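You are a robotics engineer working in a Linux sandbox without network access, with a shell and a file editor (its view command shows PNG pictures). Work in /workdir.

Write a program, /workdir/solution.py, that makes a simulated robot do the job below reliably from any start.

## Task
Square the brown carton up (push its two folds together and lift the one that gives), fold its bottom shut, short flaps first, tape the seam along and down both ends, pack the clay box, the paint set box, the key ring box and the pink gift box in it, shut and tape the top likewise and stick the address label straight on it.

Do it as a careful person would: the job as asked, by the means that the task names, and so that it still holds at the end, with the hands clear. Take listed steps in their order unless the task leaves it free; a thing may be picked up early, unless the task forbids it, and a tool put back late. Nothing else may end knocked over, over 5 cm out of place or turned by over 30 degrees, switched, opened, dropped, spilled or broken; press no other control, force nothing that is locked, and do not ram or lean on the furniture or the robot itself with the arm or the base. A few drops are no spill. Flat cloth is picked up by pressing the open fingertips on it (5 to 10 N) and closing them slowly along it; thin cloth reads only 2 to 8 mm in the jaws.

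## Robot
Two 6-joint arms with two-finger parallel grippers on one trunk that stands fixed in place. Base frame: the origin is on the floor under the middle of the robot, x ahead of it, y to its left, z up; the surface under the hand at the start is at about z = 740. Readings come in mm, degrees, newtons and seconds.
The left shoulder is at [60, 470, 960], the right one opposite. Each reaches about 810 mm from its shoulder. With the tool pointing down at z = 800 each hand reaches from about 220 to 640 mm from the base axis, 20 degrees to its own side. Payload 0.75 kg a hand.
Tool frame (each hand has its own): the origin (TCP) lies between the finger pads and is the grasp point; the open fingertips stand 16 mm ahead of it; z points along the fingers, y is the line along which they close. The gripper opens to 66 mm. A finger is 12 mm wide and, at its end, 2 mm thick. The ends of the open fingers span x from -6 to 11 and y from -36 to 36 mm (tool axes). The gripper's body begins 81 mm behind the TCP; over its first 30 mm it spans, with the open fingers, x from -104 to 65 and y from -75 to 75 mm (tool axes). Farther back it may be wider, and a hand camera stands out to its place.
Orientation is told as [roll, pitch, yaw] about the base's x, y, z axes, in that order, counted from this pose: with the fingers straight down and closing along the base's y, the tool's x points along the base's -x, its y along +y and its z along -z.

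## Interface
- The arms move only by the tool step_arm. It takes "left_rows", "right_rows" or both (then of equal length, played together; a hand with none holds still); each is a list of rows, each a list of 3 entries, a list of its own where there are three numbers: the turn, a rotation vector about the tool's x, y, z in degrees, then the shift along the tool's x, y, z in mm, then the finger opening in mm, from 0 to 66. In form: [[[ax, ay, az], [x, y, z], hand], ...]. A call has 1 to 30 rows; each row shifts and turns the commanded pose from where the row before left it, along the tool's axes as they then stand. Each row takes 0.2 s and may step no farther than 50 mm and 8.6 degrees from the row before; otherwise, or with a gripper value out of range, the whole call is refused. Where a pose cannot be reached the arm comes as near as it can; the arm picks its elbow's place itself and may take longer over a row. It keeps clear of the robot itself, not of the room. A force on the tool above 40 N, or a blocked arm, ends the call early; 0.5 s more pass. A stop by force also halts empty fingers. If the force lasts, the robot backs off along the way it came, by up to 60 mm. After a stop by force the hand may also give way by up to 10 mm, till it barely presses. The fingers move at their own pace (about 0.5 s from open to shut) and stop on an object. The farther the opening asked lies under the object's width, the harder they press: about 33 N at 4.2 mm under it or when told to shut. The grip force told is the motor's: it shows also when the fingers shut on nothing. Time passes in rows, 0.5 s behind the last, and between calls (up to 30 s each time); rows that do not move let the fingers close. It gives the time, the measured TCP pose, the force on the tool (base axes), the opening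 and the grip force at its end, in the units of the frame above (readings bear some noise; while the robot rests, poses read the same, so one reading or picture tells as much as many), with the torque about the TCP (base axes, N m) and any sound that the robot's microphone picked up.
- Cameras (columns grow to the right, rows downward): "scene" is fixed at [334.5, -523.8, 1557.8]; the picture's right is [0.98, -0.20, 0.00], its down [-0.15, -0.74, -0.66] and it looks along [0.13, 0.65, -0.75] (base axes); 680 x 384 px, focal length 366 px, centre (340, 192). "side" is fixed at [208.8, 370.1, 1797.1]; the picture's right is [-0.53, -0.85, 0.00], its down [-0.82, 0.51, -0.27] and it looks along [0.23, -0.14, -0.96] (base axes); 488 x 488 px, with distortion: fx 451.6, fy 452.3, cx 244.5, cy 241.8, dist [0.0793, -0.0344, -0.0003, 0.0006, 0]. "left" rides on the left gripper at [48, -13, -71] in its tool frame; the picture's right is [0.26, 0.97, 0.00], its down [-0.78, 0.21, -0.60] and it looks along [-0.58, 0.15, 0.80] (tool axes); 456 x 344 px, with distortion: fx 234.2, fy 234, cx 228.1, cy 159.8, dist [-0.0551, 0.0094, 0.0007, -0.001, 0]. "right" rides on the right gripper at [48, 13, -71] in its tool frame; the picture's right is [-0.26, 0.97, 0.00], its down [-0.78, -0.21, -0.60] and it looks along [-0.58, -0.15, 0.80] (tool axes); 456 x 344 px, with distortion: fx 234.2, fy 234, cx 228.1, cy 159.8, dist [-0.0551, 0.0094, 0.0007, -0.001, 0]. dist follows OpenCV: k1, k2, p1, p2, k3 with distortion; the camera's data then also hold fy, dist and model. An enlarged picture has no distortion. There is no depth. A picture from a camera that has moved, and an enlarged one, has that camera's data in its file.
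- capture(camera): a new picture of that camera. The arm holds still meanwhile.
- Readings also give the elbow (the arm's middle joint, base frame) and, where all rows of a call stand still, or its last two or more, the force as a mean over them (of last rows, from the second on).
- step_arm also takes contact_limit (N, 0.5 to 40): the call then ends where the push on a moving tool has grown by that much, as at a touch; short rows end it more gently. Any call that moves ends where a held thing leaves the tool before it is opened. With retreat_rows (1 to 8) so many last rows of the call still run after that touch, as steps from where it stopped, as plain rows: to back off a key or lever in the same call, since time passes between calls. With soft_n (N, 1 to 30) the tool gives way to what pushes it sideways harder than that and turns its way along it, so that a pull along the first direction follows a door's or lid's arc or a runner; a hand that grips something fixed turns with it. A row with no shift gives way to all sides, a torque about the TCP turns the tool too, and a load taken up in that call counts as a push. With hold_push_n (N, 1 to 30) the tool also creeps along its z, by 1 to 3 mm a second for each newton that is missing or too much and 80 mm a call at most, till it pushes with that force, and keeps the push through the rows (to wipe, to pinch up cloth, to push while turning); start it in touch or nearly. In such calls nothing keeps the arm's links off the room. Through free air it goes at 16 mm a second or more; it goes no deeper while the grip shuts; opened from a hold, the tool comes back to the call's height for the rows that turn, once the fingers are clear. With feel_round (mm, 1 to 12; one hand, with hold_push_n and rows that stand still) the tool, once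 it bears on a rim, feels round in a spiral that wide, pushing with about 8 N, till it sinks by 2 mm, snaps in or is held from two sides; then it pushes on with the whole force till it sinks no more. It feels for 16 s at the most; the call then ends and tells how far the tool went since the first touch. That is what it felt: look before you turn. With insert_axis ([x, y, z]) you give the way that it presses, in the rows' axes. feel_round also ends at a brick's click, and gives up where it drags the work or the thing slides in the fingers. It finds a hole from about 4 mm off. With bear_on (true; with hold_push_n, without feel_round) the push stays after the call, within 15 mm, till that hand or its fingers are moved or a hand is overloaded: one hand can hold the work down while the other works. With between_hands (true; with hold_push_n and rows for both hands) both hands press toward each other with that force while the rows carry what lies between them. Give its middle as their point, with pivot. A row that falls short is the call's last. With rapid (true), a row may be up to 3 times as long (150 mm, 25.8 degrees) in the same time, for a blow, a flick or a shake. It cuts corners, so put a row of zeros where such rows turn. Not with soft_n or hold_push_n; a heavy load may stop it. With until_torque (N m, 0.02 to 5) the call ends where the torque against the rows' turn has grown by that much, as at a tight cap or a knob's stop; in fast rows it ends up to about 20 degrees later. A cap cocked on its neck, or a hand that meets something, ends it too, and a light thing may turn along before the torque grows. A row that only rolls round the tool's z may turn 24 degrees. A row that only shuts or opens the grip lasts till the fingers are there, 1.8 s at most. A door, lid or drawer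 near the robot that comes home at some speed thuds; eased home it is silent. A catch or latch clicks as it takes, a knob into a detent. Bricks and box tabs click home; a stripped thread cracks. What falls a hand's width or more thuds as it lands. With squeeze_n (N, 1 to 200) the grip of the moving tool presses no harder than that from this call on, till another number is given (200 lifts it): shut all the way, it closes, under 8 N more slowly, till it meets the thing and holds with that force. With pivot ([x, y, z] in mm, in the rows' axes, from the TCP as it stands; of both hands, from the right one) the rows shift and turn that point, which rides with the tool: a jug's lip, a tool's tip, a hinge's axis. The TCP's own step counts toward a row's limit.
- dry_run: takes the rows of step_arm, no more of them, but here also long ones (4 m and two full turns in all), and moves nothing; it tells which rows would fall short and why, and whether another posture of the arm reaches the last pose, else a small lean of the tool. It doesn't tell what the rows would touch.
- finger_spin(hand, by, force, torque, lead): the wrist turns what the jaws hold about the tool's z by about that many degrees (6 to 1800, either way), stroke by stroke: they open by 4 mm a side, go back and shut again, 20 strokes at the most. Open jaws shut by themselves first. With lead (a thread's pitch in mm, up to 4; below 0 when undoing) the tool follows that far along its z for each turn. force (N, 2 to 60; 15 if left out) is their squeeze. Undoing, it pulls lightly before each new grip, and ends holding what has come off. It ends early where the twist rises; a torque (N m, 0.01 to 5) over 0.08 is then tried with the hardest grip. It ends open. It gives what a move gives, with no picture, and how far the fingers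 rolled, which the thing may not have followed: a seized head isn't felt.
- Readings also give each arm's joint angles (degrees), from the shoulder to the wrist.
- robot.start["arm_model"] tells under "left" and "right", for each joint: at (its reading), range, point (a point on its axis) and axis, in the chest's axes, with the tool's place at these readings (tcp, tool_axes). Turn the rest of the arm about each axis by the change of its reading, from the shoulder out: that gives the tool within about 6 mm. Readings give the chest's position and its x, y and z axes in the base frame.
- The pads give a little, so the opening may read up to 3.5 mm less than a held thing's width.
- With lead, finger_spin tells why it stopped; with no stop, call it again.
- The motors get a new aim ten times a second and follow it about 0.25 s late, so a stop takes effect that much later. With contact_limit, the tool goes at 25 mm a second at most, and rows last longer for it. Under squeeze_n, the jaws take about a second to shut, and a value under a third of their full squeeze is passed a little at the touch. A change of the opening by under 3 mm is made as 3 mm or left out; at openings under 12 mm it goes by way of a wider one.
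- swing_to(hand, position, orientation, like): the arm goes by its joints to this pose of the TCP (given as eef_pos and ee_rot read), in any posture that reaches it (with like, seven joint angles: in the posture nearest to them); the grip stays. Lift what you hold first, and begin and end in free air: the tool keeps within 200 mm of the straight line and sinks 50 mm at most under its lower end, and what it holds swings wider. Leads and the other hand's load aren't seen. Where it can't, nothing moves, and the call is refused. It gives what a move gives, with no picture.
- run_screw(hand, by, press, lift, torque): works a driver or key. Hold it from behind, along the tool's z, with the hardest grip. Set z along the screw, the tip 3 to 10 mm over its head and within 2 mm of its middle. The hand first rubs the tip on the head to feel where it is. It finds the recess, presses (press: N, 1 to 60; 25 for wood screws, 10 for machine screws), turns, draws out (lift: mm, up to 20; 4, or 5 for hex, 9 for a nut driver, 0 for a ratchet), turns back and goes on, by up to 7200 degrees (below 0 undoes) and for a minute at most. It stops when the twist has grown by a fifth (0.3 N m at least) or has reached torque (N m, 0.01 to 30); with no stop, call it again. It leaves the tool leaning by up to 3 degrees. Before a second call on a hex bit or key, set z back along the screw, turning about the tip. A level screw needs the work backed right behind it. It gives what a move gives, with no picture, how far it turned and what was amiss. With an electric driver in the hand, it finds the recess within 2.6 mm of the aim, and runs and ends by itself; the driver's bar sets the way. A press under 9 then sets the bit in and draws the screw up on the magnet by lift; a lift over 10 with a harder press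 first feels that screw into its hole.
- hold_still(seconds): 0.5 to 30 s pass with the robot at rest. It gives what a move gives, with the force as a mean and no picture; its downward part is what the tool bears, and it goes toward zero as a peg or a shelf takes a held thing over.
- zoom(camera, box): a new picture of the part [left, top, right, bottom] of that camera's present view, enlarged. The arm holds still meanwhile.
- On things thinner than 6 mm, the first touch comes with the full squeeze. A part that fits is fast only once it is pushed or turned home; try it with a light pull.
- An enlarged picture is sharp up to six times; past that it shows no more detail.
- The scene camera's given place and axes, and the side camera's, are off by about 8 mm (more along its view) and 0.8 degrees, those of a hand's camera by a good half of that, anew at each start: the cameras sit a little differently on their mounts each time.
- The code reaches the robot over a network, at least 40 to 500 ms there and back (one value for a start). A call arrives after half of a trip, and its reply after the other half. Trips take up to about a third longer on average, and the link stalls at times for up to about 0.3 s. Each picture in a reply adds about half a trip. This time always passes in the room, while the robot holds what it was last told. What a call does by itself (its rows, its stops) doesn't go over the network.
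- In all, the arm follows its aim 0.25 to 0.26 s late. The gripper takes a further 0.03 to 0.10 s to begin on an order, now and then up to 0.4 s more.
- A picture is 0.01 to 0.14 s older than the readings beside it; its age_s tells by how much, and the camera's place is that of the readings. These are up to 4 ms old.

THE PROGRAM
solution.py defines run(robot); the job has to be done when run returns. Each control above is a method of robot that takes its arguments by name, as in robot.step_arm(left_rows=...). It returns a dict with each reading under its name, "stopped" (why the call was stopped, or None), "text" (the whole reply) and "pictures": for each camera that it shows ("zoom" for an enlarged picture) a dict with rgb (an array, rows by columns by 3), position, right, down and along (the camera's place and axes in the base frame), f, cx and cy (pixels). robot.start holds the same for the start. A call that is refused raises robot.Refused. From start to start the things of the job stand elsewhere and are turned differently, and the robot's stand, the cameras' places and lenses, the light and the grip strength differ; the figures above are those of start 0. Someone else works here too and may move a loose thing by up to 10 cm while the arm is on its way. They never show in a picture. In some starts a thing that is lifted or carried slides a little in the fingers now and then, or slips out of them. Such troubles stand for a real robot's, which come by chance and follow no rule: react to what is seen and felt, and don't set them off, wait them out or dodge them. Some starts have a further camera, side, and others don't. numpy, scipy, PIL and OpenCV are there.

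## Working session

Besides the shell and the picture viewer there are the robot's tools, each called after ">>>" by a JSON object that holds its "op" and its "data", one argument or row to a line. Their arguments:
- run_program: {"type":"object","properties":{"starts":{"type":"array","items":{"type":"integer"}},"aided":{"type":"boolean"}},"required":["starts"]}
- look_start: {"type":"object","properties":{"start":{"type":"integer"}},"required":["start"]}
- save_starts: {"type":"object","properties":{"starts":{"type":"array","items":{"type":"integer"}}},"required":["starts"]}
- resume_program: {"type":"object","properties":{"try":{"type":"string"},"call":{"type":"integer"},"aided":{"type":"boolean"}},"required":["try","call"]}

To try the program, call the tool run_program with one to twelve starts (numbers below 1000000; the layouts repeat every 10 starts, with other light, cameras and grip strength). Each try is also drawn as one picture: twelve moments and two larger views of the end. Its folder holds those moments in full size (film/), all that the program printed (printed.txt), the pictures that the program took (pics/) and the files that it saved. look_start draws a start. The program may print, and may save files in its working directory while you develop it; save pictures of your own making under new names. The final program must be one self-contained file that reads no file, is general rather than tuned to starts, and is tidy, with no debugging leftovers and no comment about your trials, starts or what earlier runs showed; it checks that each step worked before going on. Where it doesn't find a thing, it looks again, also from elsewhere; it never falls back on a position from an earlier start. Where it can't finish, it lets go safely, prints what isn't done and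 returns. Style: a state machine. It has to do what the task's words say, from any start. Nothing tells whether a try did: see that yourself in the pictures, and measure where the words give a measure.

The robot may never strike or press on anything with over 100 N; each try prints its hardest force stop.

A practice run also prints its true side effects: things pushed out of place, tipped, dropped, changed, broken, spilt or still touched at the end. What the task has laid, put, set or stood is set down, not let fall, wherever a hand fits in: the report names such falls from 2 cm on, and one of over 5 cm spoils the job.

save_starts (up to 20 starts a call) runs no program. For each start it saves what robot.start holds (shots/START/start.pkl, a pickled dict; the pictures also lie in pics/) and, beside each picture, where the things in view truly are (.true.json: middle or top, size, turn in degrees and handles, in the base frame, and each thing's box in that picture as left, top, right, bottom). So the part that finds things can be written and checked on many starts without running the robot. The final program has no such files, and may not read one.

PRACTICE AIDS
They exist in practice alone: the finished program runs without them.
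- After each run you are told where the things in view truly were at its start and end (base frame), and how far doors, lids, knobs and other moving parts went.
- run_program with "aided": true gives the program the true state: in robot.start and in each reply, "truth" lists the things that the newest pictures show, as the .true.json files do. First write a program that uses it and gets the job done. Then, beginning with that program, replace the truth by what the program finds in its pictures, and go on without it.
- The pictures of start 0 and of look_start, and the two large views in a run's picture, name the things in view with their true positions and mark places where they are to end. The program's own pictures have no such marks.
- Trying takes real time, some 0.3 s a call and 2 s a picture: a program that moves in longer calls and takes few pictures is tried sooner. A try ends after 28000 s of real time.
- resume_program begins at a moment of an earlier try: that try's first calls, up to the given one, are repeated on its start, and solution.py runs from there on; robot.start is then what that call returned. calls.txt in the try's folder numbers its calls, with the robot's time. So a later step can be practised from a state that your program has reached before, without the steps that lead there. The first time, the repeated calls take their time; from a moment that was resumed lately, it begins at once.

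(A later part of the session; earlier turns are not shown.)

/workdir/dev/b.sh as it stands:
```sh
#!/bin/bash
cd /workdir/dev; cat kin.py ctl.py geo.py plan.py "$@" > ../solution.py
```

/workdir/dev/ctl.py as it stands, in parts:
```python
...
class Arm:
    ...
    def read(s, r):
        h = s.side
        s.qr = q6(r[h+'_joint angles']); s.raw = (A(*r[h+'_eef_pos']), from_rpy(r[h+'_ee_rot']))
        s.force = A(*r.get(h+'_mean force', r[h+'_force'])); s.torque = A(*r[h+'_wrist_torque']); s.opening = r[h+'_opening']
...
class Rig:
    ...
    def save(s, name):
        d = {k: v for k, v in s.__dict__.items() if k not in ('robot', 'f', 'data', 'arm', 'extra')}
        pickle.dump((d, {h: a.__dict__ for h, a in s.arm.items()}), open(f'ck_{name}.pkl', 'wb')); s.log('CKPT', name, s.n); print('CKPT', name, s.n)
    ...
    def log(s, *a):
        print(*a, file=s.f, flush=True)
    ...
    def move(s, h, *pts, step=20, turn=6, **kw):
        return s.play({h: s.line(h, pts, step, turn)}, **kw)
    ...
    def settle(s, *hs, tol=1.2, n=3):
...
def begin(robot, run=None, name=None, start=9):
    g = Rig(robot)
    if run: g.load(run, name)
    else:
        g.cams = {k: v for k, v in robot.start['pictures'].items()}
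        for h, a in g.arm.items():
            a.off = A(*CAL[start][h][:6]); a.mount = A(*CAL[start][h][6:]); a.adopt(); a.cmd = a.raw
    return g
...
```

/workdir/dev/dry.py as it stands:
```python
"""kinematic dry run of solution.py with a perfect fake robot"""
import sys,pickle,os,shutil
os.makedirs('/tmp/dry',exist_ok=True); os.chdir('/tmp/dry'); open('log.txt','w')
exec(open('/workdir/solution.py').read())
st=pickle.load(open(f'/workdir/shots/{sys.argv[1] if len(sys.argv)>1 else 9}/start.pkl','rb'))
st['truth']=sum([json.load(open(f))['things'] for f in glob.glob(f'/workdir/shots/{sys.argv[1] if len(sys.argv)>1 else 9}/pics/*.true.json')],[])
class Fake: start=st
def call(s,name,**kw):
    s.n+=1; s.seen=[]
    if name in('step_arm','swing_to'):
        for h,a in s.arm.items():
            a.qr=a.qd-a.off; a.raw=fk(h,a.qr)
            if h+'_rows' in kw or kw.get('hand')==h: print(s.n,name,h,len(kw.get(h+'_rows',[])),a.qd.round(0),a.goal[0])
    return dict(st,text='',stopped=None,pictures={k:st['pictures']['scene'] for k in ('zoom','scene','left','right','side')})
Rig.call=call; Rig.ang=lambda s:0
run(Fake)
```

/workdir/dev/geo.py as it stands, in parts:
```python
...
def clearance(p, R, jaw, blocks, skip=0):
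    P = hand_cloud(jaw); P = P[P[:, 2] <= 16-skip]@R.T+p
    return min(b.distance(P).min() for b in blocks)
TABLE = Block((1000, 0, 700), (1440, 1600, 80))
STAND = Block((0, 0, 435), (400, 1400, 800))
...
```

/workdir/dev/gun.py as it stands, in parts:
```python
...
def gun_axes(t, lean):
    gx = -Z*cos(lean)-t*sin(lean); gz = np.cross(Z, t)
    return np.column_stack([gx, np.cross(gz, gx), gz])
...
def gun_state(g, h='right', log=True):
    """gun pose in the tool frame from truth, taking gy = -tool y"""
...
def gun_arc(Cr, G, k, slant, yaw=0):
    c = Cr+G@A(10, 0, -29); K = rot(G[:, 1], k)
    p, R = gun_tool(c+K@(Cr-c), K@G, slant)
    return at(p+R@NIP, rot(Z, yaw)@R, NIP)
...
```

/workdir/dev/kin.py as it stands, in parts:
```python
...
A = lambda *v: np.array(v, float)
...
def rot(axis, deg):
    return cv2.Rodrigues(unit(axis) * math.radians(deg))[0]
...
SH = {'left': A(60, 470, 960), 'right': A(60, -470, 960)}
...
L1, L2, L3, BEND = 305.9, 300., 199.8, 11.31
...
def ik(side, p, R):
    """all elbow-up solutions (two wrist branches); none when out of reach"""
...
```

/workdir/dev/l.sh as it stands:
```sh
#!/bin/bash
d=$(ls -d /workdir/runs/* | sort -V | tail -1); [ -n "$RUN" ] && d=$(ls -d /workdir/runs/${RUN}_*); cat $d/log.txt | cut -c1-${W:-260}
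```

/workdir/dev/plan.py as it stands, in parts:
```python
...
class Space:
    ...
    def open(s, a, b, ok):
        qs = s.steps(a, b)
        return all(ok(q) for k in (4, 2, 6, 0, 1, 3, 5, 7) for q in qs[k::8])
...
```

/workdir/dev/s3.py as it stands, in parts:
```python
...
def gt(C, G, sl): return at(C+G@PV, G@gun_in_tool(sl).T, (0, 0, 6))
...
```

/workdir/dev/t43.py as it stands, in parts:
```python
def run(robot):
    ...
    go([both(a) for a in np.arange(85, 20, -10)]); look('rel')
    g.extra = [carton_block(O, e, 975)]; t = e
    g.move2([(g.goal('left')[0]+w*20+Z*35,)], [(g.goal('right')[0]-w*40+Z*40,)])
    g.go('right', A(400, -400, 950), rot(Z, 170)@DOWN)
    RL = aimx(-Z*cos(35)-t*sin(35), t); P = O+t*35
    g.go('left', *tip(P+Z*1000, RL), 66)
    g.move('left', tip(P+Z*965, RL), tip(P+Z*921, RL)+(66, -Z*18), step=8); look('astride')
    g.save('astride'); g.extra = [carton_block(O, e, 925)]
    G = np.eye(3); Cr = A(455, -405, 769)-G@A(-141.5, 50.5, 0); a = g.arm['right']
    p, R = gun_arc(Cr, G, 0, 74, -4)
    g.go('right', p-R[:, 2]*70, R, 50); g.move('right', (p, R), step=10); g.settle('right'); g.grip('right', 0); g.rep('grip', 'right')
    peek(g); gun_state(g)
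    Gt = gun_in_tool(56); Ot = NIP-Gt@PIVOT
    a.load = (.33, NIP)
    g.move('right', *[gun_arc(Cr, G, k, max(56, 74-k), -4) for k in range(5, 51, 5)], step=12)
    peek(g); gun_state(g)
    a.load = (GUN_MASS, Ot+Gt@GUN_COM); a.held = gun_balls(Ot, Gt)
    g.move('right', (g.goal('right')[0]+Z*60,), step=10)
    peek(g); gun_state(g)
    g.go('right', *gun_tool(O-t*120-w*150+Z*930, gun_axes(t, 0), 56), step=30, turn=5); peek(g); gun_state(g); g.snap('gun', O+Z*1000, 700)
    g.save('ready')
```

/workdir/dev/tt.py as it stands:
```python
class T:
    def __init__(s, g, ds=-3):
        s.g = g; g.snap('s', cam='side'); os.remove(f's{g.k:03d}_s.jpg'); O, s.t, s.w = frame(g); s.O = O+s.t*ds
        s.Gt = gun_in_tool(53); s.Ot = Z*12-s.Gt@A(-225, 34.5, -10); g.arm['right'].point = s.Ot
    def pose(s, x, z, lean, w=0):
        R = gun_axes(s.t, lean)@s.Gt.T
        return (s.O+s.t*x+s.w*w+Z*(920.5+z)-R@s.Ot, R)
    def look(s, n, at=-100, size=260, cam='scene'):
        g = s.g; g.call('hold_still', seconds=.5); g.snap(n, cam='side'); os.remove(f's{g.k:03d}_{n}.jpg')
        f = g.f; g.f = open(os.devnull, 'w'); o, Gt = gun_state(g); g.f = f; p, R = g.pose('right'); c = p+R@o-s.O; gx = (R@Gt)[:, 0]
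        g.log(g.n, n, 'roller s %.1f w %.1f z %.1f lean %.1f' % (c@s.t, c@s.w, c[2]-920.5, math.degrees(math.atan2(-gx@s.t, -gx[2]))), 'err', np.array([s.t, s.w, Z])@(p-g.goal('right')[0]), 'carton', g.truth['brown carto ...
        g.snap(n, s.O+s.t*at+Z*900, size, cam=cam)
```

```bash
cd /workdir/dev; python3 - <<'E'
s=open('t43.py').read()
s=s.replace("    G = np.eye(3); Cr","    if 'DRY' in os.environ: g.truth['red tape gun'] = dict(centre=[455,-405,769],yaw=0,handles=[[361,-422,769]])\n    G = np.eye(3); Cr")
s=s.replace("gun_arc(Cr, G, 0, 74, -4)","gun_arc(Cr, G, 0, 88, -4)").replace("max(56, 74-k)","max(56, 88-k)")
open('t43.py','w').write(s)
E
./b.sh fold.py gun.py t43.py; DRY=1 python3 dry.py 9 | tail -22; cat t40.py; cat s3.py
```

```text
151 step_arm right 4 [45. 25. 62. 10. 93. 85.] [ 376.6 -108.8 1020.8]
153 step_arm right 26 [ 50.  -5. 118.   1.  27.  -1.] [ 344.5 -134.9  991.3]
154 step_arm left 9 [ 35.  37.  55.  33.  69. -19.] [487.6  44.8 991.7]
155 step_arm left 1 [ 37.  37.  58.  34.  66. -19.] [478.6  34.1 979.7]
155 step_arm right 1 [ 50.  -1. 117.   1.  25.  -1.] [ 353.5 -124.2  979.3]
157 step_arm left 5 [ 39.  38.  58.  36.  65. -19.] [460.4  12.  977.5]
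157 step_arm right 5 [ 50.   4. 110.   1.  26.  -1.] [ 373.5 -100.5  977.8]
159 step_arm left 7 [ 40.  39.  59.  41.  64. -21.] [447.7  -3.5 964.8]
159 step_arm right 7 [ 50.   9. 106.   1.  25.  -1.] [388.3 -82.7 964. ]
161 step_arm left 10 [ 39.  43.  61.  49.  63. -29.] [439.1 -14.4 931.3]
161 step_arm right 10 [ 50.  14. 105.   1.  20.  -1.] [397.3 -72.  934.6]
163 step_arm left 8 [ 39.  38.  58.  37.  65. -19.] [459.   10.4 976.9]
163 step_arm right 8 [ 50.   5. 109.   1.  26.  -1.] [375.2 -98.3 977.1]
165 step_arm left 3 [ 37.  38.  52.  36.  72. -17.] [ 471.9   25.7 1011.9]
165 step_arm right 3 [ 50.  -5. 113.   1.  32.  -1.] [ 349.5 -129.  1017.1]
166 step_arm right 19 [  12.    1.  110.   -0.   69. -158.] [ 400. -400.  950.]
167 step_arm left 10 [ 60.  24.  72. -15.  52.  26.] [ 386.2  -16.6 1013.1]
168 step_arm left 11 [ 60.  28.  81. -18.  39.  31.] [386.2 -16.6 934.1]
CKPT astride 169
170 step_arm right 4 [   8.   12.  122.   -1.   44. -167.] [ 399.8 -421.8  832. ]
171 step_arm right 8 [   8.   23.  123.   -1.   31. -167.] [ 402.2 -422.   762. ]
172 step_arm right 2 [   8.   23.  123.   -1.   31. -167.] [ 402.2 -422.   762. ]
def run(robot):
    g = begin(robot, '053', 's70'); k = T(g); t = k.t; w = k.w; P = k.pose
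    k.Gt = gun_in_tool(70.7); k.Ot = A(217.2, 34.8, 77.9); g.arm['right'].point = k.Ot
    mv = lambda *w, **kw: g.move('right', *w, **dict(dict(step=5, turn=2), **kw))
    def st(*w, **kw):
        mv(*w, **kw); p, R = g.pose('right'); c = p+R@k.Ot-k.O
        g.log(g.n, 's %.1f w %.1f z %.1f' % (c@t, c@k.w, c[2]-920.5))
    mv(P(-150, 30, 0, 2), P(-108, 30, 0, 2), step=12)
    st(P(-108, 12, 0, 2)+(0, -Z*7))
    st(P(-108, 28, 0, 2)+(0, t*0), P(-138, 28, -4, 2), P(-138, -8, -8, 2))
    st(P(-125.5, -8, -8, 2)+(0, t*6))
    for z in range(-14, -63, -6): st(P(-125.5, z, -8, 2))
    st(P(-125.5, -10, -8, 2))
    st(P(-135, -6, -8, 2)+(0, t*0), P(-135, 28, -4, 2), P(-112, 28, 0, 2), P(-112, 12, 0, 2)+(0, -Z*7))
    st(P(-30, 12, 0, 2)); k.look('half')
    pL, RL = g.goal('left'); g.move('left', (pL, RL, 66, Z*0), (pL+Z*40,), (pL+Z*60+w*170,))
    st(P(104, 12, 40, 2))
    R2 = aim(-Z*cos(35)-w*sin(35), t); p2 = at(k.O+Z*920.5-t*10+w*20, R2, (0, 0, 16))[0]
    g.move('left', (p2+Z*50+w*30, R2, 0), (p2+Z*15,)); g.move('left', (p2, R2, 0, -Z*16), step=5); k.look('hold', 0, 400); g.ang()
    g.save('hold')
    st(P(104, 28, 42, 2)+(0, t*0), P(140, 28, 45, 2), P(140, -8, 45, 2))
    st(P(125.5, -8, 45, 2)+(0, -t*6))
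    for z in range(-14, -63, -6): st(P(125.5, z, 45, 2))
    k.look('down', 0, 400, 'side'); g.ang(); g.save('down')
    st(P(135, -60, 45, 2)+(0, t*0))
    for lean in (35, 25, 15): st(P(150, -60, lean, 2))
    for s in (165, 180, 195, 210): st(P(s, -60, 15, 2))
    k.look('off', 0, 400, 'side'); k.look('off', 0, 400)
exec(open('kin.py').read()); exec(open('ctl.py').read()); exec(open('geo.py').read()); exec(open('plan.py').read()); exec(open('fold.py').read()); exec(open('gun.py').read())
PV = A(-192, 33.5, -17)
def gt(C, G, sl): return at(C+G@PV, G@gun_in_tool(sl).T, (0, 0, 6))
def path(l0, l1, m0, m1):
    return [(-140, -45, l0), (-125, -45, l0), (-125, -10, l0), (-140, 28, l0), (-125, 30, (l0+m0)/2), (-112, 30, m0), (-110, 12, m0), (-50, 12, m0*.75+m1*.25), (0, 12, (m0+m1)/2), (50, 12, m0*.25+m1*.75), (108, 30, m1), (125, 30, (m1+l1)/2), (140, 28, l1), (125, -10, l1), (125, -40, l1), (145, -40, l1)]
feeder = Block((495, -250, 778), (160, 130, 76))
def score(O, az, sl, l0=-50, l1=68, m0=0, m1=30, dx=0, show=False):
    t = rot(Z, az)@X; reach = q5 = clr = mg = wz = 1e3
    for top in (920.5, 848):
        for s, z, l in path(l0, l1, m0, m1):
            G = gun_axes(t, l); p, R = gt(O+t*s+Z*(top+z), G, sl); w = p-R[:, 2]*L3
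            reach = min(reach, 605-np.linalg.norm(w-SH['right'])); qs = ik('right', p, R)
            if not qs: continue
            q = qs[0]; q5 = min(q5, abs(q[4])); mg = min(mg, margin(q))
            c = clearance(p, R, 22, [TABLE, STAND, Block((495+dx, -250, 778), (160, 130, 76))]); clr = min(clr, c)
            if w[0] < 265: wz = min(wz, w[2]-901)
            if show: print(top, s, z, l, q, round(c), w)
    return reach, q5, clr, mg, wz
if __name__ == '__main__':
    for O in (A(420, -15, 0), A(420, -40, 0), A(455, -30, 0)):
        for sl in (50, 60, 70):
            for az in (138, 146, 154):
                print(O[:2], sl, az, A(*score(O, az, sl)))Traceback (most recent call last):
  File "/workdir/dev/dry.py", line 16, in <module>
    run(Fake)
    ~~~^^^^^^
  File "<string>", line 434, in run
  File "<string>", line 168, in move
  File "<string>", line 150, in play
  File "<string>", line 105, in row
  File "<string>", line 99, in solve
Unreachable: right [ 473.7 -422.1  902. ] [-0.2  0.  -1. ]
```

View /workdir/start0/pics/000_scene.png

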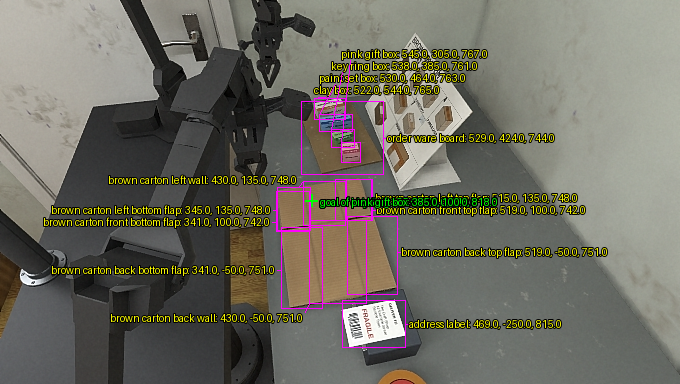

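```bash
cd /workdir/dev; sed -i 's/, 88, -4)/, 88, -6)/; s/max(56, 88-k), -4)/max(56, 88-k), -6-k*.12)/' t43.py; ./b.sh fold.py gun.py t43.py; DRY=1 python3 dry.py 9 | tail -6
```

```text
171 step_arm right 8 [   8.   23.  123.   -1.   32. -165.] [ 402.2 -422.   762. ]
172 step_arm right 2 [   8.   23.  123.   -1.   32. -165.] [ 402.2 -422.   762. ]
174 step_arm right 20 [   4.   29.   78.    4.   88. -164.] [ 488.3 -422.5  913. ]
176 step_arm right 6 [   4.   26.   71.    4.   98. -164.] [ 488.3 -422.5  973. ]
178 step_arm right 29 [ 18. -12. 107.  41.  42. -53.] [ 446.5 -252.2 1128.5]
CKPT ready 180
```

>>> {"op": "resume_program", "data": {
  "try": "runs/040_start9",
  "call": 143,
  "aided": true
}}

```text
start 9: the program ran to its end; ended at 295 s after 39 calls; force stops 0; side effects: carton back bottom is still touched; carton front bottom is still touched; ca gun is still touched; picture: runs/061_start9/film.png
truly, at the start (base frame, mm): brown carton middle [430.0, 100.0, 742.0], turned -90.0 degrees; clay box middle [344.0, 476.0, 765.0], turned 67.0 degrees; brown carton inside top [385.0, 100.0, 818.0], turned -90.0 degrees; paint set box middle [415.0, 441.0, 763.0], turned 60.0 degrees; key ring box middle [487.0, 406.0, 761.0], turned 70.0 degrees; pink gift box middle [559.0, 371.0, 767.0], turned 57.0 degrees; address label middle [469.0, -250.0, 815.0], turned -90.0 degrees; brown carton back bottom flap middle [341.0, -50.0, 751.0], turned to 0.0 degrees (shut 90.0, open 0.0); brown carton back wall middle [430.0, -50.0, 751.0], turned to 178.0 degrees (shut 90.0, open 0.0); brown carton front bottom flap middle [341.0, 100.0, 742.0], turned to 0.0 degrees (shut 90.0, open 0.0); brown carton left bottom flap middle [345.0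, 135.0, 748.0], turned to 0.0 degrees (shut 90.0, open 0.0); order ware board middle [449.0, 419.0, 744.0], turned 64.0 degrees; brown carton left wall middle [430.0, 135.0, 748.0], turned to 2.0 degrees (shut 90.0, open 0.0); door lever middle [89.0, 671.0, 1021.0], turned to -0.0 degrees (shut 0.0, open 40.0); brown carton back top flap middle [519.0, -50.0, 751.0], turned to 0.0 degrees (shut 90.0, open 0.0); brown carton front top flap middle [519.0, 100.0, 742.0], turned to 0.0 degrees (shut 90.0, open 0.0)
truly, at the end (base frame, mm): brown carton middle [372.0, -99.0, 866.0], turned -39.0 degrees; clay box middle [344.0, 476.0, 765.0], turned 67.0 degrees; brown carton inside top [421.0, -40.0, 911.0], turned -39.0 degrees; paint set box middle [415.0, 441.0, 763.0], turned 60.0 degrees; key ring box middle [487.0, 406.0, 761.0], turned 70.0 degrees; pink gift box middle [559.0, 371.0, 767.0], turned 57.0 degrees; address label middle [469.0, -250.0, 815.0], turned -90.0 degrees; brown carton left bottom flap middle [366.0, 4.0, 908.0], turned to 97.6 degrees (shut 90.0, open 0.0); brown carton front bottom flap middle [397.0, -70.0, 917.0], turned to 90.5 degrees (shut 90.0, open 0.0); brown carton back bottom flap middle [451.0, -14.0, 917.0], turned to 90.5 degrees (shut 90.0, open 0.0); red tape gun middle [442.0, -275.0, 1080.0], turned -132.0 degrees; brown carton left wall middle [337.0, 29.0, 866.0], turned to 87.4 degrees (shut 90.0, open 0.0); brown carton back wall middle [475.0, 15.0, 866.0], turned to 92.6 degrees (shut 90.0, open 0.0); brown carton right bottom flap middle [482.0, -88.0, 907.0], turned to 98.6 degrees (shut 90.0, open 0.0); brown carton left top flap middle [337.0, 29.0, 781.0], turned to -0.0 degrees (shut 90.0, open 0.0); brown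 carton right wall middle [510.0, -113.0, 866.0], turned to 87.4 degrees (shut 90.0, open 0.0)
truly, parts that move: brown carton back bottom flap turns from 90 (shut) to 0 (open) degrees: 0 at the start, -2.2 to 90.5 on the way, 90.5 at the end; brown carton back wall turns from 90 (shut) to 0 (open) degrees: 178 at the start, 46 to 178 on the way, 92.6 at the end; brown carton front bottom flap turns from 90 (shut) to 0 (open) degrees: 0 at the start, -0.6 to 90.5 on the way, 90.5 at the end; brown carton left bottom flap turns from 90 (shut) to 0 (open) degrees: 0 at the start, -1.4 to 172 on the way, 97.6 at the end; brown carton left wall turns from 90 (shut) to 0 (open) degrees: 2 at the start, 2 to 134 on the way, 87.4 at the end; door lever turns from 0 (shut) to 40 (open) degrees: -0 at the start, -0 to -0 on the way, -0 at the end; brown carton back top flap turns from 90 (shut) to 0 (open) degrees: 0 at the start, -0.6 to 7.5 on the way, 1 at the end; brown carton front top flap turns from 90 (shut) to 0 (open) degrees: 0 at the start, -3.3 to 2 on the way, 0.7 at the end
CKPT astride 169
CKPT ready 182
```

```bash
cd /workdir/dev; ./l.sh; python3 mos.py 4 1400 's0*.jpg'
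```

```text
  go left 2 room 13 100 cpu 0.0 [28.   0.5 89.5 -0.  90.1 28. ]
  go right 3 room 13 20 cpu 0.0 [ 54.8  25.1  64.   15.3  70.9 141.4]
151 turned l p [ 379.4  300.6 1063.2] err [-0.6  0.6  3.2] [-0.1 -0.3  0.1] F [ 2.8 -2.9  0.2] o 65.9
151 turned r p [ 375.7 -109.5 1016.9] err [-0.9 -0.7 -3.9] [-0.2  0.2  0.2] F [ 2.5  2.2 -4.2] o 24.3
    T [368.0, -101.0, 866.0] yaw -40.0 tilt 90 Bbf=-1 Bw=92 fbf=0 ftf=0 lbf=98 ltf=0 lw=87 rbf=98 rw=87
[417.3 -42.2   0. ] [-0.8  0.6  0. ]
  go right 4 room 10 24 cpu 0.0 [ 50.2  -4.5 117.9  -0.3  26.5   0.5]
  go left 2 room 123 -2 cpu 0.0 [ 34.9  36.2  56.9  33.7  68.4 -19.2]
155 lat l p [476.2  36.3 979.2] err [ 0.3 -0.6 -0.5] [-0.  -0.2 -0.1] F [ 3.2 -2.6  1.7] o 0.0
155 lat r p [ 348.8 -123.1  973.9] err [-2.1 -1.7 -5.3] [-0.4  0.4  0. ] F [-5.2 -5.8 -0.1] o 65.9
    T [368.0, -101.0, 866.0] yaw -40.0 tilt 90 Bbf=-1 Btf=0 Bw=92 fbf=0 ftf=0 lbf=98 lw=87 rbf=98 rw=87
157 l20 l p [466.6  23.4 977.2] err [ 8.9  8.6 -0.3] [ 0.1 -0.7  1. ] F [-0.1  8.2  4.6] o 0.0
157 l20 r p [ 368.9 -100.6  972.6] err [-1.8 -2.9 -5.2] [-0.5  0.6  0. ] F [-10.  -10.7  -0.3] o 65.9
    T [373.0, -99.0, 866.0] yaw -40.0 tilt 90 Bbf=11 Btf=3 Bw=92 fbf=12 ftf=0 lbf=98 lw=87 rbf=98 rw=87
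159 l50 l p [461.3  13.4 965.9] err [16.3 14.1  1.1] [ 0.3 -0.4  1.7] F [3.1 7.  8.9] o 0.0
159 l50 r p [384.1 -82.5 957.6] err [-1.6 -2.5 -6.4] [-0.7  0.6 -0.1] F [ -9.1 -12.4   4.3] o 65.9
    T [373.0, -99.0, 866.0] yaw -40.0 tilt 90 Bbf=29 Btf=2 Bw=92 fbf=50 ftf=1 lbf=98 lw=87 rbf=98 rw=87
161 l92 l p [446.9  -4.8 929.8] err [10.4  6.8 -1.5] [0.3 0.2 1.4] F [-4.5  6.7  8.7] o 0.0
161 l92 r p [395.4 -69.5 936.1] err [ 0.7 -0.2  1.5] [ 0.3 -0.4  0.1] F [-1.7 -0.8 14.9] o 65.9
    T [377.0, -94.0, 866.0] yaw -40.0 tilt 90 Bbf=90 Btf=7 Bw=92 fbf=90 ftf=-3 lbf=98 lw=87 rbf=98 rw=87
163 rel l p [456.   12.4 975.6] err [-0.3 -0.7 -1.3] [ 0.1  0.2 -0. ] F [ 2.  -2.9 -5.2] o 0.0
163 rel r p [373.  -95.9 977.3] err [ 0.4 -0.3  0.1] [ 0.   0.1 -0.2] F [ 6.5  8.6 -2.1] o 65.9
    T [373.0, -98.0, 866.0] yaw -39.0 tilt 90 Bbf=46 Btf=1 Bw=92 fbf=46 ftf=0 lbf=98 ltf=0 lw=87 rbf=98
  go right 2 room 33 131 cpu 0.0 [  11.6    1.4  109.8    0.    68.8 -158.4]
  go left 3 room 26 21 cpu 0.0 [ 60.1  23.6  72.9 -14.7  51.1  26.1]
168 astride l p [383.  -15.  933.5] err [-0.5 -1.2 -0.6] [ 0.3  0.2 -0.1] F [-2.   1.2 16.5] o 64.2
168 astride r p [ 399.3 -399.5  948.2] err [-0.7  0.5 -1.8] [0.1 0.3 0.3] F [-5.2 -0.7 -1.5] o 65.9
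    T [373.0, -99.0, 866.0] yaw -39.0 tilt 90 Bbf=90 Bw=92 fbf=90 ftf=0 lbf=98 ltf=0 lw=87 rbf=98 rw=87
CKPT astride 169
  go right 2 room 131 64 cpu 0.0 [   8.4   12.1  122.1   -0.7   43.9 -165.1]
174 grip r p [ 401.6 -422.1  761.2] err [-0.6 -0.2 -0.8] [-0.1  0.3  0.6] F [-3.2 -1.2  3. ] o 22.6
    gun slant 88.3 inplane 5.4 pivot in gun [-194.7   32.4  -15.9] open 22.6 roller [ 596.5 -454.5  769.1] seen
    gun slant 70.2 inplane 0.4 pivot in gun [-193.    30.4  -17.9] open 21.9 roller [ 639.3 -483.6  804.4] seen
    gun slant 69.8 inplane 0.2 pivot in gun [-193.9   30.6  -17.4] open 21.7 roller [ 640.3 -483.6  861.2] seen
  go right 2 room 50 37 cpu 0.0 [ 18.7 -12.4 107.4  41.   41.1 -52. ]
    gun slant 69.8 inplane -0.1 pivot in gun [-191.1   32.6  -14.9] open 21.9 roller [ 380.5 -268.6  943.1] seen
CKPT ready 182
/workdir/runs/061_start9 8 (2800, 5600, 3)
```

View /workdir/pics/m.png

```text
read_image /workdir/pics/m.png failed: ret.returncode=1, ret.stderr=b'convert: the picture is 5600x2800 pixels; each side may be at most 4096\n'
```

```bash
cd /workdir/dev; cat mos.py; python3 mos.py 4 380 's0*.jpg'
```

```text
import sys, cv2, numpy as np, glob, os
# usage: mos.py cols width file...   (files relative to the newest run unless they exist)
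cols, w = int(sys.argv[1]), int(sys.argv[2])
run = os.environ.get('RUN')
run = glob.glob(f'/workdir/runs/{run}_*')[0] if run else sorted(glob.glob('/workdir/runs/*'), key=lambda p:int(os.path.basename(p).split('_')[0]))[-1]
fs = []
for a in sys.argv[3:]:
    g = sorted(glob.glob(a)) or sorted(glob.glob(f'{run}/{a}')) or sorted(glob.glob(f'{run}/{a}.png')) or sorted(glob.glob(f'{run}/{a}.jpg'))
    fs += g
ims = []
for f in fs:
    im = cv2.imread(f)
    if im is None: continue
    im = cv2.resize(im, (w, int(im.shape[0]*w/im.shape[1])), interpolation=cv2.INTER_AREA if im.shape[1]>w else cv2.INTER_CUBIC)
    t = os.path.basename(f)[:-4]
    if len(set(os.path.dirname(x) for x in fs))>1: t = f.split('/runs/')[-1].split('/')[0]+' '+t
    cv2.putText(im, t, (4,14), 0, 0.45, (0,0,0), 3); cv2.putText(im, t, (4,14), 0, 0.45, (0,255,255), 1)
    ims.append(im)
rows = []
for i in range(0, len(ims), cols):
    r = ims[i:i+cols]; h = max(x.shape[0] for x in r)
    r = [np.pad(x, ((0,h-x.shape[0]),(0,0),(0,0))) for x in r] + [np.zeros((h,w,3),np.uint8)]*(cols-len(r))
    rows.append(np.hstack(r))
cv2.imwrite('/workdir/pics/m.png', np.vstack(rows)); print(run, len(ims), np.vstack(rows).shape)
/workdir/runs/061_start9 8 (760, 1520, 3)
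```

View /workdir/pics/m.png

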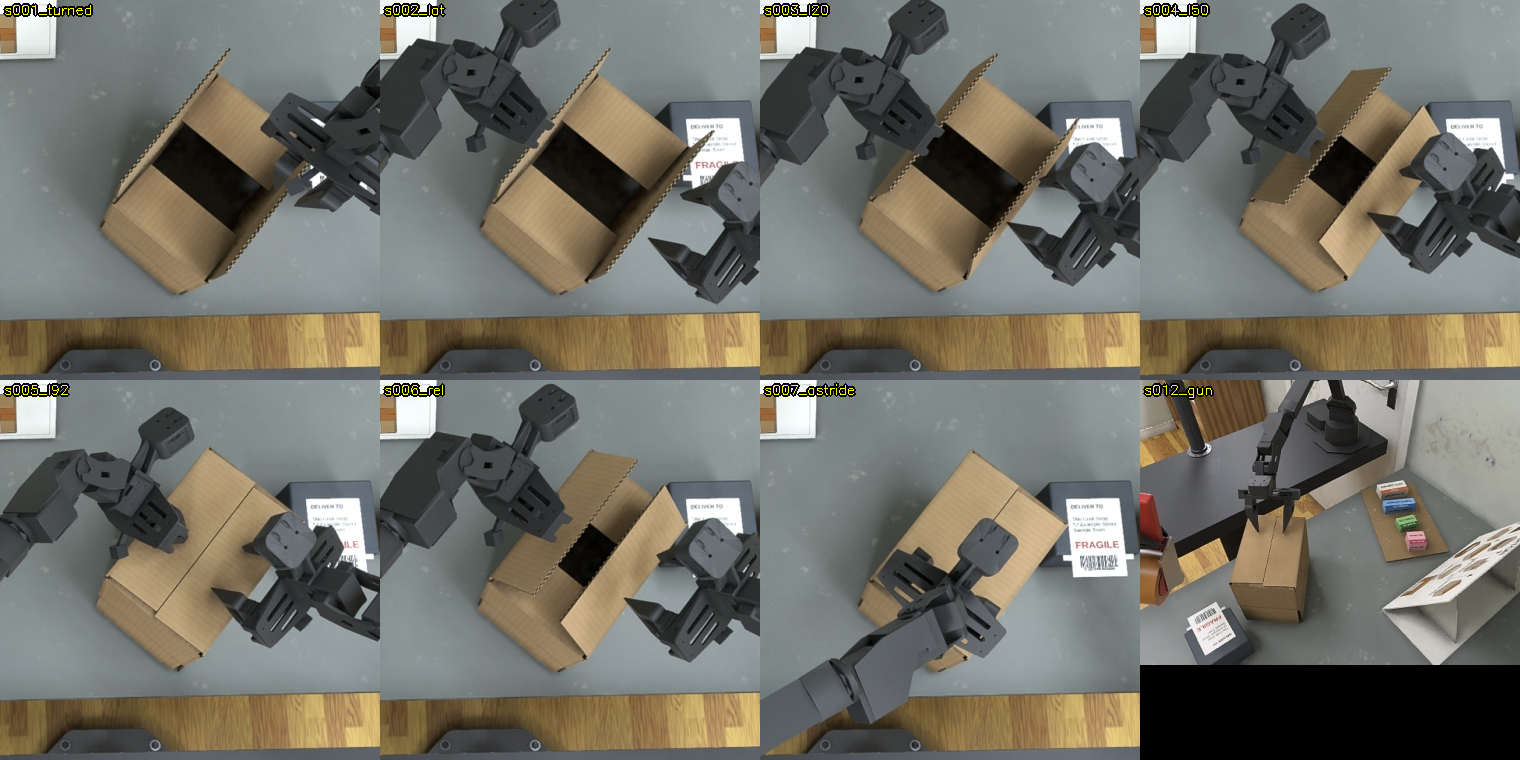

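```bash
cd /workdir/dev; cat > s4.py <<'E'
exec(open('s3.py').read().split("if __name__")[0])
O=A(421,-40,0)
for sl in (70,56,45,35):
    print('slant',sl)
    t=rot(Z,141)@X
    for top in (920.5,848):
      for s,z,l in [(-125,-45,-60),(-125,-45,-45),(-125,-45,-30),(-125,-10,-30),(-112,30,0),(0,12,20),(108,30,40),(125,-45,45),(125,-45,60),(125,-45,70)]:
        G=gun_axes(t,l); p,R=gt(O+t*s+Z*(top+z),G,sl); w=p-R[:,2]*L3; qs=ik('right',p,R)
        print('  ',top,s,z,l,qs[0].round(0) if qs else None,'reach %.0f'%np.linalg.norm(w-SH['right']),'w',w.round(0),'clr %.0f'%clearance(p,R,22,[TABLE,STAND,feeder]))
    if sl==56: break
E
python3 s4.py
```

```text
slant 70
   920.5 -125 -45 -60 [  6.  50.  65.  93.  61. -52.] reach 540 w [ 597. -409.  978.] clr 92
   920.5 -125 -45 -45 [  9.  40.  72.  89.  54. -61.] reach 522 w [ 570. -387. 1037.] clr 130
   920.5 -125 -45 -30 [ 14.  30.  80.  85.  45. -70.] reach 501 w [ 532. -357. 1086.] clr 166
   920.5 -125 -10 -30 [ 14.  28.  76.  80.  46. -62.] reach 511 w [ 532. -357. 1121.] clr 201
   920.5 -112 30 0 [ 29.  11.  85.  54.  26. -59.] reach 486 w [ 423. -269. 1213.] clr 291
   920.5 0 12 20 [ 58.   7.  95. -61.  15.  44.] reach 451 w [ 265. -140. 1191.] clr 285
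   920.5 108 30 40 [ 83.  20.  80. -78.  44.  46.] reach 502 w [ 115.  -19. 1173.] clr 240
   920.5 125 -45 45 [ 87.  28.  83. -90.  48.  60.] reach 490 w [  87.    3. 1085.] clr 150
   920.5 125 -45 60 [ 91.  38.  77. -94.  57.  51.] reach 510 w [  49.   34. 1036.] clr 103
   920.5 125 -45 70 [ 93.  44.  72. -97.  61.  46.] reach 522 w [ 30.  50. 997.] clr 68
   848 -125 -45 -60 [  6.  58.  64.  97.  61. -60.] reach 543 w [ 597. -409.  905.] clr 27
   848 -125 -45 -45 [  9.  47.  74.  95.  54. -72.] reach 516 w [ 570. -387.  965.] clr 60
   848 -125 -45 -30 [ 14.  36.  84.  96.  45. -85.] reach 488 w [ 532. -357. 1013.] clr 93
   848 -125 -10 -30 [ 14.  33.  82.  91.  45. -78.] reach 493 w [ 532. -357. 1048.] clr 128
   848 -112 30 0 [ 29.  14.  95.  83.  21. -90.] reach 453 w [ 423. -269. 1140.] clr 219
   848 0 12 20 [  58.   11.  104. -111.   14.   96.] reach 419 w [ 265. -140. 1118.] clr 219
   848 108 30 40 [ 83.  24.  88. -91.  43.  64.] reach 475 w [ 115.  -19. 1101.] clr 167
   848 125 -45 45 [  87.   35.   87. -100.   49.   74.] reach 477 w [  87.    3. 1012.] clr 78
   848 125 -45 60 [  91.   45.   79. -100.   58.   62.] reach 504 w [ 49.  34. 963.] clr 30
   848 125 -45 70 [  93.   52.   72. -102.   63.   55.] reach 522 w [ 30.  50. 924.] clr -4
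slant 56
   920.5 -125 -45 -60 [  5.  60.  41.  76.  74. -33.] reach 585 w [ 641. -416. 1000.] clr 106
   920.5 -125 -45 -45 [  8.  47.  54.  69.  66. -41.] reach 565 w [ 609. -390. 1069.] clr 147
   920.5 -125 -45 -30 [ 13.  35.  64.  61.  56. -46.] reach 542 w [ 563. -353. 1125.] clr 185
   920.5 -125 -10 -30 [ 13.  34.  59.  58.  60. -40.] reach 554 w [ 563. -353. 1160.] clr 220
   920.5 -112 30 0 [ 30.  15.  70.  25.  43. -31.] reach 528 w [ 437. -251. 1258.] clr 313
   920.5 0 12 20 [ 60.  10.  82. -33.  36.  16.] reach 495 w [ 267. -113. 1233.] clr 299
   920.5 108 30 40 [ 84.  27.  62. -60.  61.  28.] reach 548 w [ 107.   17. 1207.] clr 255
   920.5 125 -45 45 [ 88.  34.  67. -70.  61.  40.] reach 535 w [  77.   41. 1116.] clr 164
   920.5 125 -45 60 [ 93.  45.  58. -78.  69.  34.] reach 555 w [  34.   76. 1058.] clr 112
   920.5 125 -45 70 [ 95.  53.  52. -83.  74.  30.] reach 568 w [  12.   94. 1012.] clr 75
   848 -125 -45 -60 [  5.  67.  42.  78.  72. -40.] reach 585 w [ 641. -416.  928.] clr 47
   848 -125 -45 -45 [  8.  52.  58.  73.  63. -51.] reach 556 w [ 609. -390.  996.] clr 76
   848 -125 -45 -30 [ 13.  39.  71.  68.  52. -59.] reach 525 w [ 563. -353. 1052.] clr 112
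   848 -125 -10 -30 [ 13.  37.  68.  65.  54. -53.] reach 532 w [ 563. -353. 1087.] clr 147
   848 -112 30 0 [ 30.  16.  83.  34.  32. -42.] reach 491 w [ 437. -251. 1185.] clr 240
   848 0 12 20 [ 60.  12.  93. -47.  26.  32.] reach 459 w [ 267. -113. 1160.] clr 235
   848 108 30 40 [ 84.  28.  73. -67.  55.  41.] reach 519 w [ 107.   17. 1135.] clr 182
   848 125 -45 45 [ 88.  38.  74. -76.  57.  52.] reach 518 w [  77.   41. 1044.] clr 92
   848 125 -45 60 [ 93.  51.  62. -81.  68.  44.] reach 547 w [ 34.  76. 986.] clr 40
   848 125 -45 70 [ 95.  60.  53. -85.  73.  38.] reach 566 w [ 12.  94. 940.] clr 2
```

```bash
cd /workdir/dev; cat > t44.py <<'E'
def run(robot):
    g = begin(robot, '061', 'ready'); k = T(g); t = k.t; w = k.w; P = k.pose
    if 'DRY' in os.environ: k.O, k.t, k.w = A(421, -42, 0), rot(Z, 141)@X, rot(Z, 141)@Y; t, w = k.t, k.w; g.truth['red tape gun'] = dict(centre=[455,-405,769],yaw=0,handles=[[361,-422,769]])
    else: k.Ot, k.Gt = gun_state(g)
    g.log(k.O, t, k.Ot); g.arm['right'].point = k.Ot
    mv = lambda *w, **kw: g.move('right', *w, **dict(dict(step=5, turn=2), **kw))
    def st(*w, **kw):
        mv(*w, **kw); p, R = g.pose('right'); c = p+R@k.Ot-k.O
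        g.log(g.n, 's %.1f w %.1f z %.1f' % (c@t, c@k.w, c[2]-920.5), g.arm['right'].force)
    mv(P(-150, 20, -10, -80), P(-150, 10, -30, 0), P(-145, -45, -45, 0), step=15, turn=4); g.settle('right')
    k.look('near', -110, 300); g.save('near')
    st(P(-127, -45, -45, 0)); k.look('touch', -110, 300)
    for f in (4, 7, 10):
        st(P(-125.5, -45, -45, 0)+(0, t*f)); k.look(f'f{f}', -110, 300)
    for z in range(-39, -8, 6): st(P(-125.5, z, -45, 0))
    k.look('up', -110, 300); g.save('up')
    st(P(-135, -6, -45, 0)+(0, t*0), P(-135, 28, -35, 0)); k.look('over', -110, 300)
E
./b.sh fold.py gun.py tt.py t44.py; DRY=1 python3 dry.py 9 | tail -4
```

```text
Traceback (most recent call last):
  File "/workdir/dev/dry.py", line 16, in <module>
    run(Fake)
    ~~~^^^^^^
  File "<string>", line 414, in run
  File "<string>", line 410, in <lambda>
  File "<string>", line 168, in move
  File "<string>", line 150, in play
  File "<string>", line 105, in row
  File "<string>", line 99, in solve
Unreachable: right [ 634.  -128.2 1161.2] [ 0.4  0.7 -0.6]
```

```bash
cd /workdir/dev; sed -i "s/t, w = k.t, k.w; g.truth/t, w = k.t, k.w; k.Gt = gun_in_tool(70); k.Ot = NIP-k.Gt@PIVOT; g.truth/" t44.py; ./b.sh fold.py gun.py tt.py t44.py; DRY=1 python3 dry.py 9 | tail -14
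```

```text
185 step_arm right 2 [  7.  42.  68.  86.  56. -58.] [ 664.9 -229.9  990.9]
CKPT near 188
189 step_arm right 4 [  8.  40.  72.  88.  55. -61.] [ 650.9 -218.6  990.9]
193 step_arm right 1 [  8.  40.  73.  88.  54. -61.] [ 649.8 -217.6  990.9]
197 step_arm right 1 [  8.  40.  73.  88.  54. -61.] [ 649.8 -217.6  990.9]
201 step_arm right 1 [  8.  40.  73.  88.  54. -61.] [ 649.8 -217.6  990.9]
205 step_arm right 2 [  8.  39.  72.  88.  54. -60.] [ 649.8 -217.6  996.9]
206 step_arm right 2 [  8.  39.  72.  87.  55. -59.] [ 649.8 -217.6 1002.9]
207 step_arm right 2 [  8.  38.  72.  87.  55. -58.] [ 649.8 -217.6 1008.9]
208 step_arm right 2 [  8.  38.  71.  86.  55. -57.] [ 649.8 -217.6 1014.9]
209 step_arm right 2 [  8.  37.  71.  85.  55. -56.] [ 649.8 -217.6 1020.9]
210 step_arm right 2 [  8.  37.  70.  85.  55. -55.] [ 649.8 -217.6 1026.9]
CKPT up 213
214 step_arm right 15 [ 10.  30.  68.  76.  52. -51.] [ 639.6 -209.4 1090.4]
```

>>> {"op": "resume_program", "data": {
  "try": "runs/061_start9",
  "call": 182,
  "aided": true
}}

```text
start 9: the program ran to its end; ended at 325 s after 35 calls; force stops 0; side effects: carton back bottom is still touched; carton front bottom is still touched; ca gun is still touched; picture: runs/062_start9/film.png
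truly, at the start (base frame, mm): brown carton middle [430.0, 100.0, 742.0], turned -90.0 degrees; clay box middle [344.0, 476.0, 765.0], turned 67.0 degrees; brown carton inside top [385.0, 100.0, 818.0], turned -90.0 degrees; paint set box middle [415.0, 441.0, 763.0], turned 60.0 degrees; key ring box middle [487.0, 406.0, 761.0], turned 70.0 degrees; pink gift box middle [559.0, 371.0, 767.0], turned 57.0 degrees; address label middle [469.0, -250.0, 815.0], turned -90.0 degrees; brown carton back bottom flap middle [341.0, -50.0, 751.0], turned to 0.0 degrees (shut 90.0, open 0.0); brown carton back wall middle [430.0, -50.0, 751.0], turned to 178.0 degrees (shut 90.0, open 0.0); brown carton front bottom flap middle [341.0, 100.0, 742.0], turned to 0.0 degrees (shut 90.0, open 0.0); brown carton left bottom flap middle [345.0, 135.0, 748.0], turned to 0.0 degrees (shut 90.0, open 0.0); order ware board middle [449.0, 419.0, 744.0], turned 64.0 degrees; brown carton left wall middle [430.0, 135.0, 748.0], turned to 2.0 degrees (shut 90.0, open 0.0); door lever middle [89.0, 671.0, 1021.0], turned to -0.0 degrees (shut 0.0, open 40.0); brown carton back top flap middle [519.0, -50.0, 751.0], turned to 0.0 degrees (shut 90.0, open 0.0); brown carton front top flap middle [519.0, 100.0, 742.0], turned to 0.0 degrees (shut 90.0, open 0.0)
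truly, at the end (base frame, mm): brown carton middle [372.0, -99.0, 866.0], turned -39.0 degrees; clay box middle [344.0, 476.0, 765.0], turned 67.0 degrees; brown carton inside top [421.0, -40.0, 911.0], turned -39.0 degrees; paint set box middle [415.0, 441.0, 763.0], turned 60.0 degrees; key ring box middle [487.0, 406.0, 761.0], turned 70.0 degrees; pink gift box middle [559.0, 371.0, 767.0], turned 57.0 degrees; address label middle [469.0, -250.0, 815.0], turned -90.0 degrees; brown carton left bottom flap middle [366.0, 4.0, 908.0], turned to 97.4 degrees (shut 90.0, open 0.0); brown carton front bottom flap middle [397.0, -70.0, 917.0], turned to 90.5 degrees (shut 90.0, open 0.0); brown carton back bottom flap middle [451.0, -14.0, 917.0], turned to 90.5 degrees (shut 90.0, open 0.0); red tape gun middle [625.0, -203.0, 1028.0], turned 142.0 degrees; brown carton left wall middle [337.0, 29.0, 866.0], turned to 87.4 degrees (shut 90.0, open 0.0); brown carton back wall middle [475.0, 15.0, 866.0], turned to 92.6 degrees (shut 90.0, open 0.0); brown carton right bottom flap middle [482.0, -88.0, 907.0], turned to 98.6 degrees (shut 90.0, open 0.0); brown carton left top flap middle [337.0, 29.0, 781.0], turned to -0.0 degrees (shut 90.0, open 0.0); brown carton right wall middle [510.0, -113.0, 866.0], turned to 87.4 degrees (shut 90.0, open 0.0)
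truly, parts that move: brown carton back bottom flap turns from 90 (shut) to 0 (open) degrees: 0 at the start, -1.4 to 90.5 on the way, 90.5 at the end; brown carton back wall turns from 90 (shut) to 0 (open) degrees: 178 at the start, 92.6 to 178 on the way, 92.6 at the end; brown carton front bottom flap turns from 90 (shut) to 0 (open) degrees: 0 at the start, -0.6 to 90.5 on the way, 90.5 at the end; brown carton left bottom flap turns from 90 (shut) to 0 (open) degrees: 0 at the start, 0 to 109.3 on the way, 97.4 at the end; brown carton left wall turns from 90 (shut) to 0 (open) degrees: 2 at the start, 2 to 87.4 on the way, 87.4 at the end; door lever turns from 0 (shut) to 40 (open) degrees: -0 at the start, -0 to -0 on the way, -0 at the end; brown carton back top flap turns from 90 (shut) to 0 (open) degrees: 0 at the start, 0 to 7.5 on the way, 1.8 at the end; brown carton front top flap turns from 90 (shut) to 0 (open) degrees: 0 at the start, -3.3 to 1.5 on the way, 0.7 at the end
CKPT near 188
CKPT up 213
```

```bash
cd /workdir/dev; ./l.sh; python3 mos.py 4 380 's0*.jpg'
```

```text
    gun slant 69.8 inplane -0.1 pivot in gun [-191.1   32.6  -14.9] open 21.9 roller [ 380.5 -268.6  943.1] seen
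[422.6 -41.2   0. ] [-0.8  0.6  0. ] [184.5  32.9  59.8]
187 near roller s -142.1 w 0.9 z -44.0 lean -45.3 err [ 0.6  0.3 -0.1] carton [372.0, -99.0, 866.0]
CKPT near 188
189 s -129.7 w -1.0 z -51.0 [17.4  3.1 -8.5]
191 touch roller s -128.7 w -1.9 z -51.8 lean -45.0 err [-3.  -1.  -7.4] carton [372.0, -99.0, 866.0]
193 s -129.9 w -1.3 z -51.7 [18.5  1.4 -8.9]
195 f4 roller s -127.3 w -2.0 z -50.7 lean -45.0 err [-4.1 -1.4 -6.3] carton [372.0, -99.0, 866.0]
197 s -129.2 w -1.3 z -53.0 [ 15.8   0.  -10.5]
199 f7 roller s -127.8 w -1.5 z -51.7 lean -44.7 err [-2.6 -1.3 -6.5] carton [372.0, -99.0, 866.0]
  NOTE 201 heard: rip
201 s -128.4 w -2.6 z -52.6 [13.1 -1.1 -8.7]
203 f10 roller s -128.4 w -1.3 z -55.8 lean -42.9 err [-0.6 -2.1 -5.2] carton [372.0, -99.0, 866.0]
205 s -126.9 w -2.3 z -51.1 [  6.2  -1.8 -10.8]
206 s -124.0 w -1.8 z -46.2 [  6.3  -1.6 -12.5]
207 s -123.9 w -2.0 z -38.7 [  7.5  -0.7 -11.5]
208 s -123.8 w -1.8 z -34.1 [  9.   -1.2 -12. ]
209 s -122.6 w -2.3 z -27.7 [  8.6  -1.6 -11.6]
210 s -122.5 w -1.8 z -20.8 [  7.1  -1.1 -11.3]
212 up roller s -128.1 w -6.1 z -26.8 lean -40.6 err [ 5.9  3.1 -6.2] carton [372.0, -99.0, 866.0]
CKPT up 213
214 s -135.0 w 1.4 z 22.9 [ 7.9  1.3 -8.6]
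216 over roller s -138.0 w 1.9 z 18.6 lean -34.1 err [-2.7  0.9 -6.2] carton [372.0, -99.0, 866.0]
/workdir/runs/062_start9 7 (570, 1520, 3)
```

View /workdir/pics/m.png

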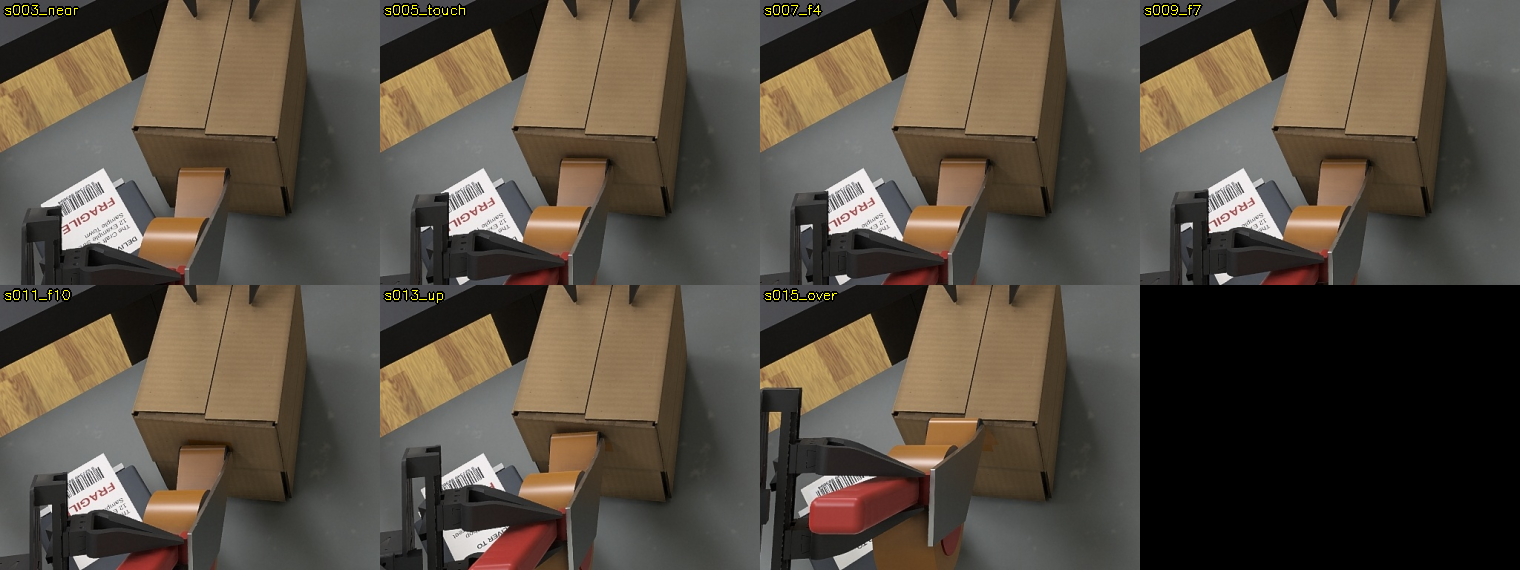

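```bash
cd /workdir/dev; python3 mos.py 2 760 's013*.jpg' 's015*.jpg'
```

```text
/workdir/runs/062_start9 2 (570, 1520, 3)
```

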